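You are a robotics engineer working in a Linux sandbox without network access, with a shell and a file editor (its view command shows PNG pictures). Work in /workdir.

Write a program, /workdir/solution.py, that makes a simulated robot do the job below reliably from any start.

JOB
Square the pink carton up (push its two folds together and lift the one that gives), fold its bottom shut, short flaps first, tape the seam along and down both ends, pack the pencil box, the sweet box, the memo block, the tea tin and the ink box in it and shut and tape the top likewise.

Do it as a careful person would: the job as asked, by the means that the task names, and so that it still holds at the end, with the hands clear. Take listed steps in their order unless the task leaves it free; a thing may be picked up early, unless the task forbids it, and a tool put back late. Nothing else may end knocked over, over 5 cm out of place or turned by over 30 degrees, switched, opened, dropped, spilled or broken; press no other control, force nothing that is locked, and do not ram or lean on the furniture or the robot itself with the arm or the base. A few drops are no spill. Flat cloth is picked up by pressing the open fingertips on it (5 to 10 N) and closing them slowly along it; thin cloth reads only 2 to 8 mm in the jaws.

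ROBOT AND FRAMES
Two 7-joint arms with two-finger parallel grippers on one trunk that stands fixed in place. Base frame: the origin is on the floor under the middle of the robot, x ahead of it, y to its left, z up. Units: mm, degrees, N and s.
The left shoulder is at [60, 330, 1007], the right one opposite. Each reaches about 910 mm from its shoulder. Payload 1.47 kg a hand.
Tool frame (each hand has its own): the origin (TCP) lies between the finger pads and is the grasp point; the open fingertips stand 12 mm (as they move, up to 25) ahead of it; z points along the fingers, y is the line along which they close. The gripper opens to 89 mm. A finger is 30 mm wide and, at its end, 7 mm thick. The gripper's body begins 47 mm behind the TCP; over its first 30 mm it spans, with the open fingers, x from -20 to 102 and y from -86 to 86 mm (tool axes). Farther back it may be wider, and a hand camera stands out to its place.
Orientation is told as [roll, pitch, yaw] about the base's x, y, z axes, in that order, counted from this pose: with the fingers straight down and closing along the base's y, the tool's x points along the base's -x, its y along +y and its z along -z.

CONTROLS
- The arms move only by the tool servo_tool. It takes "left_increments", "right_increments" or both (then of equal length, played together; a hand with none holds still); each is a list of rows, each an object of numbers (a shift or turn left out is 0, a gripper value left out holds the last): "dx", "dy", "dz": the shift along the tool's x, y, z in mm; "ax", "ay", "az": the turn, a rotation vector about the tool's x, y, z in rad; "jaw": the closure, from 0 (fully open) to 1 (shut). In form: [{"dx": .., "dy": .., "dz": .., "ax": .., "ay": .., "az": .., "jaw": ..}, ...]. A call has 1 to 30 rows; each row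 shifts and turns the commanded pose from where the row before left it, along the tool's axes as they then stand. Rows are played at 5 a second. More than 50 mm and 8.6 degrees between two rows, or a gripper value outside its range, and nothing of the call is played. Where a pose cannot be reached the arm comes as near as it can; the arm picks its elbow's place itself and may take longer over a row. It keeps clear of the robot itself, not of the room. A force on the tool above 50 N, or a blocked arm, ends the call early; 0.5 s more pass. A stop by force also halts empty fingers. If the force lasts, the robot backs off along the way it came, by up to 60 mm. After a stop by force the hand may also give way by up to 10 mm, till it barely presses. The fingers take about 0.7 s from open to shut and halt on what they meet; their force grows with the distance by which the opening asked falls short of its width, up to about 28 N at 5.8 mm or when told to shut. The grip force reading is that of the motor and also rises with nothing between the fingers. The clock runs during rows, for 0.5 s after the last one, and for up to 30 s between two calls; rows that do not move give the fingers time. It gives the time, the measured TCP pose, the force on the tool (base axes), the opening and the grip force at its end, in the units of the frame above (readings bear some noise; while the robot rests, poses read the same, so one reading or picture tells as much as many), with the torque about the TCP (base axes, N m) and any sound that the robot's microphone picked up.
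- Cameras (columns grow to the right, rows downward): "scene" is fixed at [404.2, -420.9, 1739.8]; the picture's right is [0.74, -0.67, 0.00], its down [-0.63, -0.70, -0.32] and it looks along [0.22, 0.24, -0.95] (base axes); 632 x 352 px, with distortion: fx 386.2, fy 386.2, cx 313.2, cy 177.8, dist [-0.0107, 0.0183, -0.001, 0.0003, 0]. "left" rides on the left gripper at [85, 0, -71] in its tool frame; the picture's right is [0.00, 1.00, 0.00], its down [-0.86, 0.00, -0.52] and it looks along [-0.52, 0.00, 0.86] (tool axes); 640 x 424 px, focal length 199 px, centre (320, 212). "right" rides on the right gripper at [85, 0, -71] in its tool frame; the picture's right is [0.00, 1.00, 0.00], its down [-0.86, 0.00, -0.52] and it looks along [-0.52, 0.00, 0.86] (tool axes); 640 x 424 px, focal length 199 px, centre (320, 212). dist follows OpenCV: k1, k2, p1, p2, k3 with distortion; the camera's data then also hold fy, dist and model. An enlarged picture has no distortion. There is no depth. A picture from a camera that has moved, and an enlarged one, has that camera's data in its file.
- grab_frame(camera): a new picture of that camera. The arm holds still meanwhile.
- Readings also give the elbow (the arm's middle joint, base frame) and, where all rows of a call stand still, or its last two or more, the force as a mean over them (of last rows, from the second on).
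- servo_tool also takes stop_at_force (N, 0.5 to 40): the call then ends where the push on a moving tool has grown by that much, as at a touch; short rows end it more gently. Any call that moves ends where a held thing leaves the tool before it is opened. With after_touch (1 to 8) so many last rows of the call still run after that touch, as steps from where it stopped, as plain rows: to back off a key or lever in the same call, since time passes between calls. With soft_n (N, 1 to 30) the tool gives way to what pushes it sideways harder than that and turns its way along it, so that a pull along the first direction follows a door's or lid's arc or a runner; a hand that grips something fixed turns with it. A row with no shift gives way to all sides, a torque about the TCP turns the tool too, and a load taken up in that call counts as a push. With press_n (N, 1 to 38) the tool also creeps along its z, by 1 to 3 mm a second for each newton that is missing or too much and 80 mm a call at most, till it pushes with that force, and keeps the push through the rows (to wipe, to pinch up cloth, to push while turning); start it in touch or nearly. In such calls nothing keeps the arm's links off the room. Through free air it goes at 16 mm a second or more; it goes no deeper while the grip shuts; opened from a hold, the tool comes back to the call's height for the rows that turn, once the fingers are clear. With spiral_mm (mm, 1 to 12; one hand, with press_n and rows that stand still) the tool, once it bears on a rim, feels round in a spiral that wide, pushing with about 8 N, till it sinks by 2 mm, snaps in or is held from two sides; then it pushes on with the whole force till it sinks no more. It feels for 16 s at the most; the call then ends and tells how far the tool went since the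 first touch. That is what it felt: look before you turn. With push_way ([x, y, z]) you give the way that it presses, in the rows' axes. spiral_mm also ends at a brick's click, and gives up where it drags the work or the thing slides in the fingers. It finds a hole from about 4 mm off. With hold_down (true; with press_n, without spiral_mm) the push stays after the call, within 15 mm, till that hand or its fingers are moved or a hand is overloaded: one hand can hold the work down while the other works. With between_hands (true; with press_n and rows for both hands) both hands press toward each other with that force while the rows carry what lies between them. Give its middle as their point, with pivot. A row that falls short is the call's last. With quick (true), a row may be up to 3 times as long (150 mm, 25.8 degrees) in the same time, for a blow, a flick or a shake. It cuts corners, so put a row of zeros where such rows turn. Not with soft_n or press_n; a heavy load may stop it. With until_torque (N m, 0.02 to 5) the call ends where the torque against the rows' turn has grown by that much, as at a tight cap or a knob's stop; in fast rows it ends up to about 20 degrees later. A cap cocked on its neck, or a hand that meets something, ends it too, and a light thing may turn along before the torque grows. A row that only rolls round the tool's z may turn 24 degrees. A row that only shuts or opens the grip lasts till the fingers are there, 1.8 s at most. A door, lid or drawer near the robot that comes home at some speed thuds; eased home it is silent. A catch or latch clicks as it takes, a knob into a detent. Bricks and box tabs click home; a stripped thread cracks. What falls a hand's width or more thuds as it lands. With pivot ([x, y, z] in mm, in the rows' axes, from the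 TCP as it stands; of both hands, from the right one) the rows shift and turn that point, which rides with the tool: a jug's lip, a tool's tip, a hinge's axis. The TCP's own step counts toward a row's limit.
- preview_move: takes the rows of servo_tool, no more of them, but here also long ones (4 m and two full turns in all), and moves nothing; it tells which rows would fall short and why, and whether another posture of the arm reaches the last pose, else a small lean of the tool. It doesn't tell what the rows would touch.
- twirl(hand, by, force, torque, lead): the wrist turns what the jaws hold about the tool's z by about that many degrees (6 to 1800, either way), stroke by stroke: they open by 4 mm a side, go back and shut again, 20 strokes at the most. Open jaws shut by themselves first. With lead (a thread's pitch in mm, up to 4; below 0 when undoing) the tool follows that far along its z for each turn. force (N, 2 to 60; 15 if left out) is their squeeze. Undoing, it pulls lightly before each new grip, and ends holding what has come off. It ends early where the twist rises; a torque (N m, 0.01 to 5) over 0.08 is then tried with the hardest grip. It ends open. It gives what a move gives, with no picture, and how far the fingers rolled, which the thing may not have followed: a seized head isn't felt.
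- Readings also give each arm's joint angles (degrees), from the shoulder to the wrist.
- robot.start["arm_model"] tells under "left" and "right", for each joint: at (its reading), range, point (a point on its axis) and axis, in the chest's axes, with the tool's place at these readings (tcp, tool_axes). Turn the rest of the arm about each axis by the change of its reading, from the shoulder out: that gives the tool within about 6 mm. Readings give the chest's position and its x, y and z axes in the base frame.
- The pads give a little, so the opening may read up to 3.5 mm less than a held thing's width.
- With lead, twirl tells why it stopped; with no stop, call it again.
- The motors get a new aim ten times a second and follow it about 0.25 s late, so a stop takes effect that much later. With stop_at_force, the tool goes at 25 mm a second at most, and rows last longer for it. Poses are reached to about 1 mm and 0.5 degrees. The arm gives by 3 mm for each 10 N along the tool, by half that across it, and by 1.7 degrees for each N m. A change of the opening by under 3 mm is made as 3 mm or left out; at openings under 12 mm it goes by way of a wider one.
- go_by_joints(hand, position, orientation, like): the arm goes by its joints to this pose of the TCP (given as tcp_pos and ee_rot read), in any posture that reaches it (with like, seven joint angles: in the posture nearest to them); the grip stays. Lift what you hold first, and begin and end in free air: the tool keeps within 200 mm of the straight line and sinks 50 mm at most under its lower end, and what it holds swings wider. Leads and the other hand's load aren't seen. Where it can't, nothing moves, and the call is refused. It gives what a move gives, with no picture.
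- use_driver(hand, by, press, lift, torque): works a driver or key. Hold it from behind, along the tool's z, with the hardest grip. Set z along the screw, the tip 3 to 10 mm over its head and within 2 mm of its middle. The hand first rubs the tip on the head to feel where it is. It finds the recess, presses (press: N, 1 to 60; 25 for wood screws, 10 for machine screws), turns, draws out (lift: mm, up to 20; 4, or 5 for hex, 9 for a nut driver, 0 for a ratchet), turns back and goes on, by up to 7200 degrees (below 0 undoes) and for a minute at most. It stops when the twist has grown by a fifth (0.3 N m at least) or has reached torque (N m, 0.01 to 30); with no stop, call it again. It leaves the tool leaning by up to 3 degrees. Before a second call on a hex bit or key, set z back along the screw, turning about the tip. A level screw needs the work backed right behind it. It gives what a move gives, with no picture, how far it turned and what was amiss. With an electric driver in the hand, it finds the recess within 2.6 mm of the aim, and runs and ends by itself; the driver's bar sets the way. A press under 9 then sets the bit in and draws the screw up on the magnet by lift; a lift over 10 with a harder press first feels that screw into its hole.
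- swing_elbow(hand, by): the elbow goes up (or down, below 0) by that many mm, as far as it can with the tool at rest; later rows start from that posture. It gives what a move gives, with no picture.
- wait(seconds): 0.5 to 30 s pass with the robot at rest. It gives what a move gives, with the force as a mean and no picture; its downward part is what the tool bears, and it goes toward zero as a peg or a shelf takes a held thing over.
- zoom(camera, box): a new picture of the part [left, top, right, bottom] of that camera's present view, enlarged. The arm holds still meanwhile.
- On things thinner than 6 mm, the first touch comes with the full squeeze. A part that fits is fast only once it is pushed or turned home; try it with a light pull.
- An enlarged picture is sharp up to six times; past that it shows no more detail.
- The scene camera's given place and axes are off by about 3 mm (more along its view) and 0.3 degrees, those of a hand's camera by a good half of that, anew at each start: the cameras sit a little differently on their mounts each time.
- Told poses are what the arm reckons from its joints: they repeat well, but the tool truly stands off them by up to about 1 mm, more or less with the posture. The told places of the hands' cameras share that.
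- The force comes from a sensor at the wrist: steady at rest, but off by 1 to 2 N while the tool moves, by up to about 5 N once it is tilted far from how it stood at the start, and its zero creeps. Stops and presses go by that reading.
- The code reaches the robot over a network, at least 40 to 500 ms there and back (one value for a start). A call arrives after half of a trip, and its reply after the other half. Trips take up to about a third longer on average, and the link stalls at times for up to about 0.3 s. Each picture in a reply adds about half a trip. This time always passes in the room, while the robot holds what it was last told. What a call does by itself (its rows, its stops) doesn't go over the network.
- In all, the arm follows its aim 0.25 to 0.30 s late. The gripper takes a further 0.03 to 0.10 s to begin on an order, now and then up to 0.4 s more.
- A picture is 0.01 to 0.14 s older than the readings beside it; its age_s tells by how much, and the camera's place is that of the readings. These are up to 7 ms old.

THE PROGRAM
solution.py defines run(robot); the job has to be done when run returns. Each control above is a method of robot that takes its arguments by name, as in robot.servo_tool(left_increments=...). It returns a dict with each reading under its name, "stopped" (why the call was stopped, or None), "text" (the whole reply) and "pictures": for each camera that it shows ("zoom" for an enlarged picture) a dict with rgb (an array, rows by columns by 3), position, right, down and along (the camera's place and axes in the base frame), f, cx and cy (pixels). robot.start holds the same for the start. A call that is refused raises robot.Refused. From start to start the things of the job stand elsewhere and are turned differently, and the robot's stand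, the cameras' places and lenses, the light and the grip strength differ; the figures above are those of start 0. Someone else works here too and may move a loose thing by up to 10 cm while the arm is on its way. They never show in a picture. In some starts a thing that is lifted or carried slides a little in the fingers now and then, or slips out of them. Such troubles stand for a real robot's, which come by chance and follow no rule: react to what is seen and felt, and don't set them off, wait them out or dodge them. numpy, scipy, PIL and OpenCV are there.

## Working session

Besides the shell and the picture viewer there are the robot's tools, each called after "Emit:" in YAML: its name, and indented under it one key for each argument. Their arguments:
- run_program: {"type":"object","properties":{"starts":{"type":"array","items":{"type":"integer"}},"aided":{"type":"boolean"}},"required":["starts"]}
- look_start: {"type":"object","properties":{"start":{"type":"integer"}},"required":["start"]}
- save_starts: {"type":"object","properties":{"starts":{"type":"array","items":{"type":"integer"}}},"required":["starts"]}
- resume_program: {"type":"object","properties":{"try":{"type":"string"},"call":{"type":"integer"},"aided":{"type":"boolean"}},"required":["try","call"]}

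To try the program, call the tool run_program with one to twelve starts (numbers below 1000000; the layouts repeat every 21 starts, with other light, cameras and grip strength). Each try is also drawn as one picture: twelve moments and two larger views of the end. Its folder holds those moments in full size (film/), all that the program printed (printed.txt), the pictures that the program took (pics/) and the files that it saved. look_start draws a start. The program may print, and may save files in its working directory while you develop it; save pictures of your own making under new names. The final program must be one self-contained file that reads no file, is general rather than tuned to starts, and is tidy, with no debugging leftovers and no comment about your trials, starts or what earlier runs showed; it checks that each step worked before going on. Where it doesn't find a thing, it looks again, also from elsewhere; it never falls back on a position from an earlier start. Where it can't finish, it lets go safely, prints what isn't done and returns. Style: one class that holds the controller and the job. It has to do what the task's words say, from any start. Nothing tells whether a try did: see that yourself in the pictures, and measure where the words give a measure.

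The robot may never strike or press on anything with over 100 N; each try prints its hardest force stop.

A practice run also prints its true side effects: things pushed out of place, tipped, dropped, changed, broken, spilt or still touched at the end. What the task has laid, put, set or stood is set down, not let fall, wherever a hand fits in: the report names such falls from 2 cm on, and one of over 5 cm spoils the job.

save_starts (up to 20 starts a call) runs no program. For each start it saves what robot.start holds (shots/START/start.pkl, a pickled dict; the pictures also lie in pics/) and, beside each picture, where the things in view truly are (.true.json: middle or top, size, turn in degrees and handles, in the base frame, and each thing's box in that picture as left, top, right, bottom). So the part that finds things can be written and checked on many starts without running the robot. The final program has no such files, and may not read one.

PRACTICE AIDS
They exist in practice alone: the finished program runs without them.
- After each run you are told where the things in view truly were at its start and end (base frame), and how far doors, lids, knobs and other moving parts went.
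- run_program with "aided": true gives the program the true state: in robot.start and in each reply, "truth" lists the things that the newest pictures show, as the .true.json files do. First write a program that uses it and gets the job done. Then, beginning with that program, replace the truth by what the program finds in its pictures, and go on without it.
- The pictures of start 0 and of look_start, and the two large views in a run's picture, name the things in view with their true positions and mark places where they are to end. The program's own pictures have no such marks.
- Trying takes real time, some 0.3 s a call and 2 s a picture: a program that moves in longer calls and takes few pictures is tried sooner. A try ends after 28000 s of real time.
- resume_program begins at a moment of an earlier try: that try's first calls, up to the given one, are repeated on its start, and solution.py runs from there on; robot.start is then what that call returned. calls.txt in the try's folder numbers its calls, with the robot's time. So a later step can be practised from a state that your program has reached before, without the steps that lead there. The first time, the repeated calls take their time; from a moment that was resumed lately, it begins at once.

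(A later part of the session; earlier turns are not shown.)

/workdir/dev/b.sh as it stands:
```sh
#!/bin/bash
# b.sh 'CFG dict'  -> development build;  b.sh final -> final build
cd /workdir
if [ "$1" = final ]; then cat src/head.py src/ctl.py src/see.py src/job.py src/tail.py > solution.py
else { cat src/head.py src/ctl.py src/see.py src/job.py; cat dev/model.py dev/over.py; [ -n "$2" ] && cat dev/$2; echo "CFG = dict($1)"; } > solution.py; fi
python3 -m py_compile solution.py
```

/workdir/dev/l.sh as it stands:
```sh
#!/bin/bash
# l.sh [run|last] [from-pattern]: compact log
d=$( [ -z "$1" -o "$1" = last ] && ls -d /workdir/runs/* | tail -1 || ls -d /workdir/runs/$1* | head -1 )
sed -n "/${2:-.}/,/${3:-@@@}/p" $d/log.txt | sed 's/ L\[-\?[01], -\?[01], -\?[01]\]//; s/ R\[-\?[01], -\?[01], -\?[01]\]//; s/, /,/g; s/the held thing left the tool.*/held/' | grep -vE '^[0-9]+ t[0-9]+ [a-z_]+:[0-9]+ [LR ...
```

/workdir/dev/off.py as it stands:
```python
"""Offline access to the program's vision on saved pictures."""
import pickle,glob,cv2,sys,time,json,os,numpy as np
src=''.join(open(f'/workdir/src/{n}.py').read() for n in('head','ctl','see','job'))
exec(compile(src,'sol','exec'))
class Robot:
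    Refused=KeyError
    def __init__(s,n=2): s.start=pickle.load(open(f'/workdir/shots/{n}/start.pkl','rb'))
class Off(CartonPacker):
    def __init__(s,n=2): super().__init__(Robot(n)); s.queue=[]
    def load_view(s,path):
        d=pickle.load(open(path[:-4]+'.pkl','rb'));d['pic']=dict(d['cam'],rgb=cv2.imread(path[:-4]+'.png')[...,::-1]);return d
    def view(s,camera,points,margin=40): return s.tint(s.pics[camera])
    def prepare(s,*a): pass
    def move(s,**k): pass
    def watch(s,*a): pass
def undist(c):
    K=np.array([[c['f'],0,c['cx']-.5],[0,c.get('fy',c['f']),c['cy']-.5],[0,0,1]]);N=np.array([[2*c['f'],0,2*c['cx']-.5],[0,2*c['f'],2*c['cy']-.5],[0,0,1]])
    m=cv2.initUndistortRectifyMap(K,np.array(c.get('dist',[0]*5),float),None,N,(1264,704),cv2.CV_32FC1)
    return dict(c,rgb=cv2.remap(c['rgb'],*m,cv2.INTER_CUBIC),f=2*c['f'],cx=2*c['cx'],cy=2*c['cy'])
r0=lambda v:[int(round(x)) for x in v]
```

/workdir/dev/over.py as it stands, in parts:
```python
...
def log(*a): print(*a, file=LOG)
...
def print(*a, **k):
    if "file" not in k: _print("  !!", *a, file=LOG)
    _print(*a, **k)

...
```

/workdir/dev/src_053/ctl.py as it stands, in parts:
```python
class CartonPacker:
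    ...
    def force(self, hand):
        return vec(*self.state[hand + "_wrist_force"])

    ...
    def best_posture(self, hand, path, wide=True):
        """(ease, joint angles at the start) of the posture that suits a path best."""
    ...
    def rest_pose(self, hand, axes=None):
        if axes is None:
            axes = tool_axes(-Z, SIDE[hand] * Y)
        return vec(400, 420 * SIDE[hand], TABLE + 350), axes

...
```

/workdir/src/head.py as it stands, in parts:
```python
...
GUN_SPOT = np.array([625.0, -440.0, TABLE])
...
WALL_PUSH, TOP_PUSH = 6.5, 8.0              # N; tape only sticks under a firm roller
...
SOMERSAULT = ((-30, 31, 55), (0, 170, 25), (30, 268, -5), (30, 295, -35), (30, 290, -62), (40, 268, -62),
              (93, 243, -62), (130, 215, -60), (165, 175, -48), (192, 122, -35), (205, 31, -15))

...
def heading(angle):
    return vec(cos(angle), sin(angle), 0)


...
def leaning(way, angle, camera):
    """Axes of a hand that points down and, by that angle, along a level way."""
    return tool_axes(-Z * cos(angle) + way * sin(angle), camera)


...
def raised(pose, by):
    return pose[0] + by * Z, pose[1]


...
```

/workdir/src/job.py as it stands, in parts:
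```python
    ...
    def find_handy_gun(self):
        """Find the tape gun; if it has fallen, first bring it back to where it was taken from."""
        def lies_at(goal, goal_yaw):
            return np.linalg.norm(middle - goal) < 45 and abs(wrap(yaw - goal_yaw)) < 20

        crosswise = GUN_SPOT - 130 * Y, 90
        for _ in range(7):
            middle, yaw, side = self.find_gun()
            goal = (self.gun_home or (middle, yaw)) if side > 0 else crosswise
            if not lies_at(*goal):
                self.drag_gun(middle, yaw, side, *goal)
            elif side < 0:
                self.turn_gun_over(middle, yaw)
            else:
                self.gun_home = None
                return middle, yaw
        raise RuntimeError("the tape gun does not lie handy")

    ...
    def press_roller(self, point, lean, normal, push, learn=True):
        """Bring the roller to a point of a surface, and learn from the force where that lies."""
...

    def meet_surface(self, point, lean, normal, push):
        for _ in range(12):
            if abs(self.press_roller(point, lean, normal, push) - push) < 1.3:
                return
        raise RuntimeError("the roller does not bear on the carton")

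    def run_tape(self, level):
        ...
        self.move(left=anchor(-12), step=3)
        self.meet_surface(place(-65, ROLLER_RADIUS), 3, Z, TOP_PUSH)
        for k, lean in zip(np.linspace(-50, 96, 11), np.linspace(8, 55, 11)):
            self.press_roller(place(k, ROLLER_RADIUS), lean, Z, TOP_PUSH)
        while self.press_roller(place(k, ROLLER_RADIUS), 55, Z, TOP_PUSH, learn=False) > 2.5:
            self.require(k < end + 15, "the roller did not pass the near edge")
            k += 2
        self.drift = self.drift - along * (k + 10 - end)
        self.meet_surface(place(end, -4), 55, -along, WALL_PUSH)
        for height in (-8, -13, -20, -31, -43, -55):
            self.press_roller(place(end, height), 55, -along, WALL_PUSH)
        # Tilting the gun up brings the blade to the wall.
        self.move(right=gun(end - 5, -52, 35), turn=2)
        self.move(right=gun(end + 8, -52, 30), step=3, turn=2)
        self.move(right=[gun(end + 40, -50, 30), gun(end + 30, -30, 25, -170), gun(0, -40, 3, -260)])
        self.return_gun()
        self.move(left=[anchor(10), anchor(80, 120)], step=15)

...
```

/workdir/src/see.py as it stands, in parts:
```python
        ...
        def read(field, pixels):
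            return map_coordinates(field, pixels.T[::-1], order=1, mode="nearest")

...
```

```bash
cd /workdir; sed -i 's/crosswise = GUN_SPOT - 130 \* Y, 90/crosswise = GUN_SPOT - 130 * heading(68), 68/' src/job.py; sed -i 's/GUN_SPOT - 130 \* Y, 90/GUN_SPOT - 130 * heading(68), 68/' dev/s3.py
cat > dev/t_x.py <<'E'
exec(open('/workdir/dev/off.py').read())
o=Off(44)
for dx in (-30,0,30):
  for yaw in (48,58,68,78,85):
    m=GUN_SPOT-130*heading(68)+dx*X; way=heading(yaw)
    p=[(m + a * way + h * Z, leaning(way, l, way)) for a,h,l in SOMERSAULT]
    print(dx,yaw,round(o.best_posture('right',[o.rest_pose('right',p[0][1]),raised(p[0],100)]+p)[0]),end='; ')
E
python3 dev/t_x.py; dev/b.sh '**{"from":7}, to=7, call=242, setup=flip2' s3.py
```

```text
-30 48 -104; -30 58 63; -30 68 60; -30 78 60; -30 85 60; 0 48 -102; 0 58 47; 0 68 60; 0 78 60; 0 85 60; 30 48 -104; 30 58 -106; 30 68 60; 30 78 60; 30 85 60; 
```

Emit:
resume_program:
  try: "053_start44"
  call: 242
  aided: true

```text
start 44: the program ran to its end; ended at 975 s after 212 calls; force stops 0; side effects: none; picture: runs/057_start44/film.png
truly, at the start (base frame, mm): pink carton middle [630.0, -36.0, 742.0], turned -84.0 degrees; pencil box middle [842.0, 185.0, 751.0], turned 14.0 degrees; pink carton inside top [586.0, -41.0, 818.0], turned -84.0 degrees; sweet box middle [531.0, 186.0, 753.0], turned 8.0 degrees; memo block middle [824.0, 79.0, 755.0], turned -78.0 degrees; tea tin middle [704.0, 294.0, 759.0], turned -9.0 degrees; ink box middle [801.0, 277.0, 760.0], turned -114.0 degrees; pink carton back bottom flap middle [558.0, -195.0, 751.0], turned to 0.0 degrees (shut 90.0, open 0.0); pink carton back wall middle [647.0, -185.0, 751.0], turned to 178.0 degrees (shut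 90.0, open 0.0); pink carton front bottom flap middle [542.0, -46.0, 742.0], turned to 0.0 degrees (shut 90.0, open 0.0); pink carton left bottom flap middle [543.0, -16.0, 748.0], turned to 0.0 degrees (shut 90.0, open 0.0); pink carton left wall middle [627.0, -6.0, 748.0], turned to 2.0 degrees (shut 90.0, open 0.0); pink carton back top flap middle [735.0, -176.0, 751.0], turned to 0.0 degrees (shut 90.0, open 0.0); pink carton front top flap middle [719.0, -27.0, 742.0], turned to 0.0 degrees (shut 90.0, open 0.0); pink carton left top flap middle [711.0, 3.0, 748.0], turned to 0.0 degrees (shut 90.0, open 0.0); blue tape gun middle [689.0, -463.0, 769.0], turned 5.0 degrees
truly, at the end (base frame, mm): pink carton middle [613.0, -126.0, 866.0], turned -16.0 degrees; pencil box middle [730.0, 454.0, 751.0], turned 0.0 degrees; pink carton inside top [634.0, -52.0, 911.0], turned -16.0 degrees; sweet box middle [551.0, 457.0, 753.0], turned 0.0 degrees; memo block middle [627.0, 455.0, 755.0], turned -90.0 degrees; tea tin middle [718.0, 370.0, 759.0], turned -82.0 degrees; ink box middle [560.0, 370.0, 760.0], turned -90.0 degrees; pink carton back bottom flap middle [640.0, -13.0, 917.0], turned to 90.4 degrees (shut 90.0, open 0.0); pink carton front bottom flap middle [623.0, -89.0, 917.0], turned to 90.5 degrees (shut 90.0, open 0.0); pink carton back wall middle [651.0, 23.0, 866.0], turned to 88.2 degrees (shut 90.0, open 0.0); pink carton left bottom flap middle [566.0, -31.0, 912.0], turned to 91.6 degrees (shut 90.0, open 0.0); pink carton right bottom flap middle [698.0, -71.0, 908.0], turned to 97.5 degrees (shut 90.0, open 0.0); pink carton left wall middle [529.0, -21.0, 866.0], turned to 91.8 degrees (shut 90.0, open 0.0); pink carton right wall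 middle [735.0, -81.0, 866.0], turned to 91.8 degrees (shut 90.0, open 0.0); pink carton back top flap middle [651.0, 23.0, 778.0], turned to 0.3 degrees (shut 90.0, open 0.0); pink carton front top flap middle [613.0, -125.0, 778.0], turned to 0.5 degrees (shut 90.0, open 0.0)
truly, parts that move: pink carton back bottom flap turns from 90 (shut) to 0 (open) degrees: 0 at the start, 0 to 90.4 on the way, 90.4 at the end; pink carton back wall turns from 90 (shut) to 0 (open) degrees: 178 at the start, 87.9 to 178 on the way, 88.2 at the end; pink carton front bottom flap turns from 90 (shut) to 0 (open) degrees: 0 at the start, 0 to 90.6 on the way, 90.5 at the end; pink carton left bottom flap turns from 90 (shut) to 0 (open) degrees: 0 at the start, 0 to 92.6 on the way, 91.6 at the end; pink carton left wall turns from 90 (shut) to 0 (open) degrees: 2 at the start, 2 to 92.1 on the way, 91.8 at the end; pink carton back top flap turns from 90 (shut) to 0 (open) degrees: 0 at the start, 0 to 1 on the way, 0.3 at the end; pink carton front top flap turns from 90 (shut) to 0 (open) degrees: 0 at the start, -0.1 to 0.6 on the way, 0.5 at the end; pink carton left top flap turns from 90 (shut) to 0 (open) degrees: 0 at the start, 0 to 0 on the way, -0 at the end
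```

```bash
cd /workdir; W=130 dev/l.sh 057 | grep -vE "back_off|watch|tilt_off|go_to_rest|find_gun:|lead_gun.*w[0-9]+/55$" | head -70
```

```text
246 t515 let_go:1092 L L[0,0,5] R[0,1,-5] w77/22
  > v001_find_gun_r ([580,-502],9,1) e[1,3]-0.3
  > v004_look_at_box_r [628,-38] -17 [90,64,90,53] e[2,0]-1.1 B[l88 r98 f53 b53] T[l-0 r0 f1 b1]  q0.93
262 t545 prepare:422 L R[0,1,-2] w89/89
263 t550 prepare:423 l R[0,1,-2] w89/89
264 t553 prepare:422 R R[0,1,-2] w89/89
265 t558 prepare:423 r R[1,1,-2] w89/89
266 t562 roll_over:1306 LR R[1,1,-2] w53/53
267 t567 close_in:1186 LR R[1,1,-2] w53/53
269 t569 roll_over:1309 LR L[3,8,0] R[-2,-6,-1] w53/54
270 t573 roll_over:1312 LR L[5,9,0] R[-3,-7,-2] w54/54
271 t574 roll_over:1314 LR R[1,1,-2] w53/53
272 t577 roll_over:1315 LR R[1,1,-2] w53/53
  > v006_find_gun_r ([580,-502],9,1) e[1,3]-0.3
  > v007_find_gun_r ([575,-560],68,1) e[0,2]-0.4
287 t614 lead_gun:1482 R R[0,0,-2] w53/22
288 t621 lead_gun:1483 R R[2,-3,-4] w53/22
289 t628 lead_gun:1483 R R[-7,-2,26] w53/22
  > v008_find_gun_r ([663,-381],-113,-1) e[3,4]0.8
306 t664 lead_gun:1483 R R[0,2,3] w65/22
  > v009_find_gun_r ([576,-553],68,-1) e[2,0]-0.1
311 t673 prepare:422 R R[0,1,-2] w65/89
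312 t677 prepare:423 r R[0,0,-2] w65/89
315 t683 lead_gun:1482 R R[0,1,-2] w65/22
316 t690 lead_gun:1483 R R[1,-4,-4] w65/22
317 t696 lead_gun:1483 R R[-3,-2,15] w65/22
  > v010_find_gun_r ([652,-377],-113,1) e[3,1]0.2
326 t716 lead_gun:1482 R R[-2,1,0] w65/22
  > v011_find_gun_r ([644,-598],4,1) e[2,1]0.1
  > v014_look_at_box_r [589,-10] -27 [90,64,90,53] e[2,0]-1.1 B[l88 r98 f53 b53] T[l-0 r0 f1 b1]  q0.85
== STAGE 7 tape the bottom after call 338 centre [589,-10] yaw -27
339 t747 prepare:422 L R[-1,1,-2] w89/89
340 t751 prepare:423 l R[-1,1,-2] w89/89
341 t754 prepare:422 R R[-1,1,-2] w89/89
342 t759 prepare:423 r R[0,1,-2] w89/89
343 t763 roll_over:1306 LR R[0,0,-2] w53/53
344 t767 close_in:1186 LR R[0,0,-2] w53/53
346 t770 roll_over:1309 LR L[4,7,-1] R[-3,-5,-1] w53/53
347 t774 roll_over:1312 LR L[2,7,-1] R[-2,-6,-3] w53/53
348 t775 roll_over:1314 LR R[0,0,-3] w53/53
349 t777 roll_over:1315 LR R[0,0,-3] w53/53
350 t780 prepare:422 L R[0,0,-2] w53/53
351 t785 prepare:423 l R[0,0,-2] w53/53
352 t787 prepare:422 R R[0,0,-2] w53/53
353 t792 prepare:423 r R[-1,0,-2] w53/53
  > v018_look_at_box_r [629,-47] -15 [90,64,90,53] e[1,0]-0.4 B[l88 r98 f53 b53] T[l-0 r0 f0 b1]  q0.93
361 t808 run_tape:1631 L R[0,1,-2] w80/89
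362 t810 close_in:1186 L R[0,0,-2] w80/89
364 t814 run_tape:1633 L L[-2,0,15] R[0,0,-2] w64/89
  > v020_find_gun_r ([644,-598],4,1) e[2,1]0.2
367 t821 take_gun:1529 R L[-2,0,15] w64/89
  > v021_sight_gun_r ([643,-596],4,1) e[1,3]-0.2
369 t823 take_gun:1537 R L[-2,0,15] w64/49
370 t826 take_gun:1538 R L[-2,0,15] w64/49
371 t827 take_gun:1538 R L[-2,0,15] w64/22
  > v022_sight_grip_r [41.5  0.7 42. ] true handle [0,1,-1] centre [0,-1,-1]
373 t834 take_gun:1543 R L[-2,1,15] R[-1,1,-6] w64/22
  > v023_sight_grip_r [41.8  1.3 41.8] true handle [1,0,-1] centre [0,0,-1]
375 t838 run_tape:1638 LR L[-2,1,15] R[-1,1,-6] w64/22
  > v024_sight_grip_r [43.2  1.3 41.8] true handle [-1,0,-1] centre [-2,0,-1]
384 t851 run_tape:1646 R L[-2,0,15] R[0,0,2] w64/22 | heard: rip
389 t858 run_tape:1651 L R[-1,1,-4] w62/22 STOP row 4 (left hand): held
390 t862 run_tape:1651 LR R[0,1,4] w62/22
391 t864 run_tape:1652 L L[-3,2,13] R[0,0,3] w63/22
423 t914 run_tape:1664 R L[1,0,13] R[-5,3,-6] w63/22 | heard: snap
424 t916 run_tape:1665 R L[0,1,13] R[-1,1,-6] w63/22
425 t919 run_tape:1666 R L[0,2,13] R[-1,0,-5] w63/22
  > v025_sight_grip_r [41.4  1.  42.1] true handle [0,1,-1] centre [0,-1,-1]
427 t926 return_gun:1559 R L[0,2,13] R[0,1,-6] w63/22
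428 t928 return_gun:1559 R L[-1,1,13] R[0,0,-5] w63/22
```

```bash
cd /workdir; sed -i 's/crosswise = GUN_SPOT - 130 \* heading(68), 68/crosswise = GUN_SPOT - 130 * heading(72), 72/; s/abs(wrap(yaw - goal_yaw)) < 20/abs(wrap(yaw - goal_yaw)) < 13/' src/job.py; sed -i 's/(205, 31, -15))/(205, 37, -15))/' src/head.py
n=$(grep -n "is caught" runs/053_start0/log.txt | head -1 | cut -d: -f1); sed -n "$((n-30)),$((n))p" runs/053_start0/log.txt | sed 's/press_roller:[0-9]* R //; s/, /,/g' | cut -c1-110 | paste - - | cut -c1-150; echo; grep -E "^     k" runs/057_start44/log.txt | tail -16 | paste - -; ls runs/053_start0/*fail*
```

```text
     k96 z930 lean55 f8.1 drift 5.5 4.5 w21.9	237 t565 L[0,0,14] R[1,2,1] w62/22
     k96 z930 lean55 f7.4 drift 5.5 4.5 w21.9	238 t566 L[0,0,14] R[1,1,1] w62/22
     k98 z930 lean55 f7.5 drift 5.5 4.5 w21.9	239 t567 L[0,0,14] R[0,2,1] w62/22
     k100 z930 lean55 f7.6 drift 5.5 4.5 w21.9	240 t568 L[0,0,14] R[-1,2,2] w62/22
     k102 z930 lean55 f7.7 drift 5.5 4.5 w21.9	241 t569 L[1,-1,13] R[-4,3,1] w62/22
     k104 z930 lean55 f7.0 drift 5.5 4.5 w21.9	242 t570 L[0,0,14] R[0,2,-3] w62/22
     k106 z930 lean55 f3.4 drift 5.5 4.5 w21.9	243 t571 L[1,0,14] R[1,1,-4] w63/22
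     k108 z930 lean55 f1.9 drift 5.5 4.5 w21.9	244 t572 L[0,0,14] R[0,2,-3] w62/22
     k120 z914 lean55 f1.0 drift 0.8 4.5 w21.9	245 t573 L[0,0,14] R[-3,3,-1] w62/22
     k120 z914 lean55 f4.3 drift -1.0 4.5 w21.9	246 t574 L[0,0,14] R[-5,3,0] w62/22
     k120 z914 lean55 f6.4 drift -1.0 4.5 w21.9	247 t576 L[1,0,14] R[-8,3,4] w62/22
     k120 z910 lean55 f11.1 drift 2.5 4.5 w21.9	248 t577 L[1,0,14] R[-5,4,5] w62/22
     k120 z906 lean55 f11.0 drift 6.1 4.5 w21.9	249 t578 L[1,0,14] R[-6,4,10] w62/22
     k120 z898 lean55 f16.0 drift 9.7 4.5 w21.9	250 t580 L[1,0,13] R[-10,4,15] w62/24
  at tape:1634 run_tape:1616 press_roller:1946 press_roller:1553 roller_force:1544	  > 51fail front[612,-116,866] yaw-18 tilt90 in[636,-43,911] tube91
  !! Attempt 1 to tape the bottom failed: the tape gun is caught	

     k100 z930 lean55 f7.4 drift 8.4 2.2 w22.0	     k102 z930 lean55 f8.1 drift 8.4 2.2 w22.0
     k104 z930 lean55 f5.7 drift 8.4 2.2 w22.0	     k106 z930 lean55 f4.2 drift 8.4 2.2 w22.0
     k108 z930 lean55 f3.4 drift 8.4 2.2 w22.0	     k110 z930 lean55 f0.5 drift 8.4 2.2 w22.0
     k120 z914 lean55 f0.3 drift 5.7 2.2 w22.0	     k120 z914 lean55 f3.3 drift 3.2 2.2 w22.0
     k120 z914 lean55 f4.1 drift 1.3 2.2 w22.0	     k120 z914 lean55 f7.0 drift 1.6 2.2 w22.0
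     k120 z910 lean55 f10.5 drift 4.9 2.2 w22.0	     k120 z906 lean55 f11.5 drift 8.5 2.2 w22.0
     k120 z898 lean55 f0.3 drift 5.8 2.2 w22.0	     k120 z888 lean55 f2.7 drift 3.1 2.2 w22.0
     k120 z876 lean55 f5.4 drift 2.2 2.2 w22.0	     k120 z864 lean55 f6.0 drift 1.8 2.2 w22.0
runs/053_start0/132fail.pkl
runs/053_start0/132fail_l.png
runs/053_start0/132fail_r.png
runs/053_start0/132fail_z.png
runs/053_start0/51fail.pkl
runs/053_start0/51fail_l.png
runs/053_start0/51fail_r.png
runs/053_start0/51fail_z.png
```

```bash
cd /workdir; python3 - <<'E'
def sub(path, old, new):
    s=open(path).read(); assert s.count(old)==1,(path,old[:60],s.count(old)); open(path,'w').write(s.replace(old,new))
sub('src/job.py','''        self.meet_surface(place(end, -4), 55, -along, WALL_PUSH)
        for height in (-8, -13, -20, -31, -43, -55):
''','''        # The slanting gun would wedge itself on the edge if it went on under too much force.
        for height in (-6, -11, -17, -24):
            self.meet_surface(place(end, height), 55, -along, WALL_PUSH, 2.0)
        for height in (-34, -44, -55):
''')
sub('src/job.py','''    def meet_surface(self, point, lean, normal, push):
        for _ in range(12):
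            if abs(self.press_roller(point, lean, normal, push) - push) < 1.3:''','''    def meet_surface(self, point, lean, normal, push, tolerance=1.3):
        for _ in range(12):
            if abs(self.press_roller(point, lean, normal, push) - push) < tolerance:''')
E
grep -h -B3 "REFUSED" runs/053*/log.txt runs/049*/log.txt | cut -c1-170 | head -30; grep -h "Attempt" runs/053_start{0,9,14,22}/log.txt | sed 's/Attempt [0-9] //' | sort | uniq -c
```

```text
378 t879 leave_flap:1354 R L[0, 1, 0] R[0, 1, 0] w0/44
379 t880 rise:427 L L[0, 0, 0] R[0, 0, 0] w0/44
380 t883 prepare:418 L L[0, 0, 0] R[0, 1, 0] w0/44
REFUSED prepare:419 go_by_joints it found no way there; nothing moved
--
  > v033_look_at_tube_r [630, -38] -90 tube 30 e[-1, 1]-0.5 2.3 q0.69
== STAGE 3 square the carton up after call 152 centre [630, -38] yaw -90
153 t298 prepare:417 L L[-2, 0, -1] R[0, 0, 0] w89/89
REFUSED prepare:418 go_by_joints it found no way there; nothing moved
      1   !! to move the goods aside failed: a good found nothing to stand on
      1   !! to move the goods aside failed: a held thing slipped out
      1   !! to move the goods aside failed: the tea tin was missed
      1   !! to pack the tea tin failed: the tea tin was missed
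      1   !! to push the sweet box aside failed: it found no way there; nothing moved
      1   !! to tape the bottom failed: the tape gun is caught
      2   !! to tape the top failed: a held thing slipped out
      6   !! to tape the top failed: the tape gun was not found
```

```bash
cd /workdir; dev/b.sh ''; cat > dev/sum.sh <<'E'
#!/bin/bash
# sum.sh RUN: per start, mishaps and the end state
for d in /workdir/runs/$1_start*; do echo "$(basename $d) $(grep -E '^[0-9]+ t[0-9]+' $d/log.txt | tail -1 | cut -d' ' -f1,2) $(grep -cE 'heard: thud' $d/log.txt) thuds"
grep -E '!!|Traceback|Error' $d/log.txt | sed 's/  !! Attempt /   /' | cut -c1-130; grep -E '    in:' $d/log.txt | tail -1 | sed 's/, /,/g'; done
E
chmod +x dev/sum.sh
```

```text
(no output)
```

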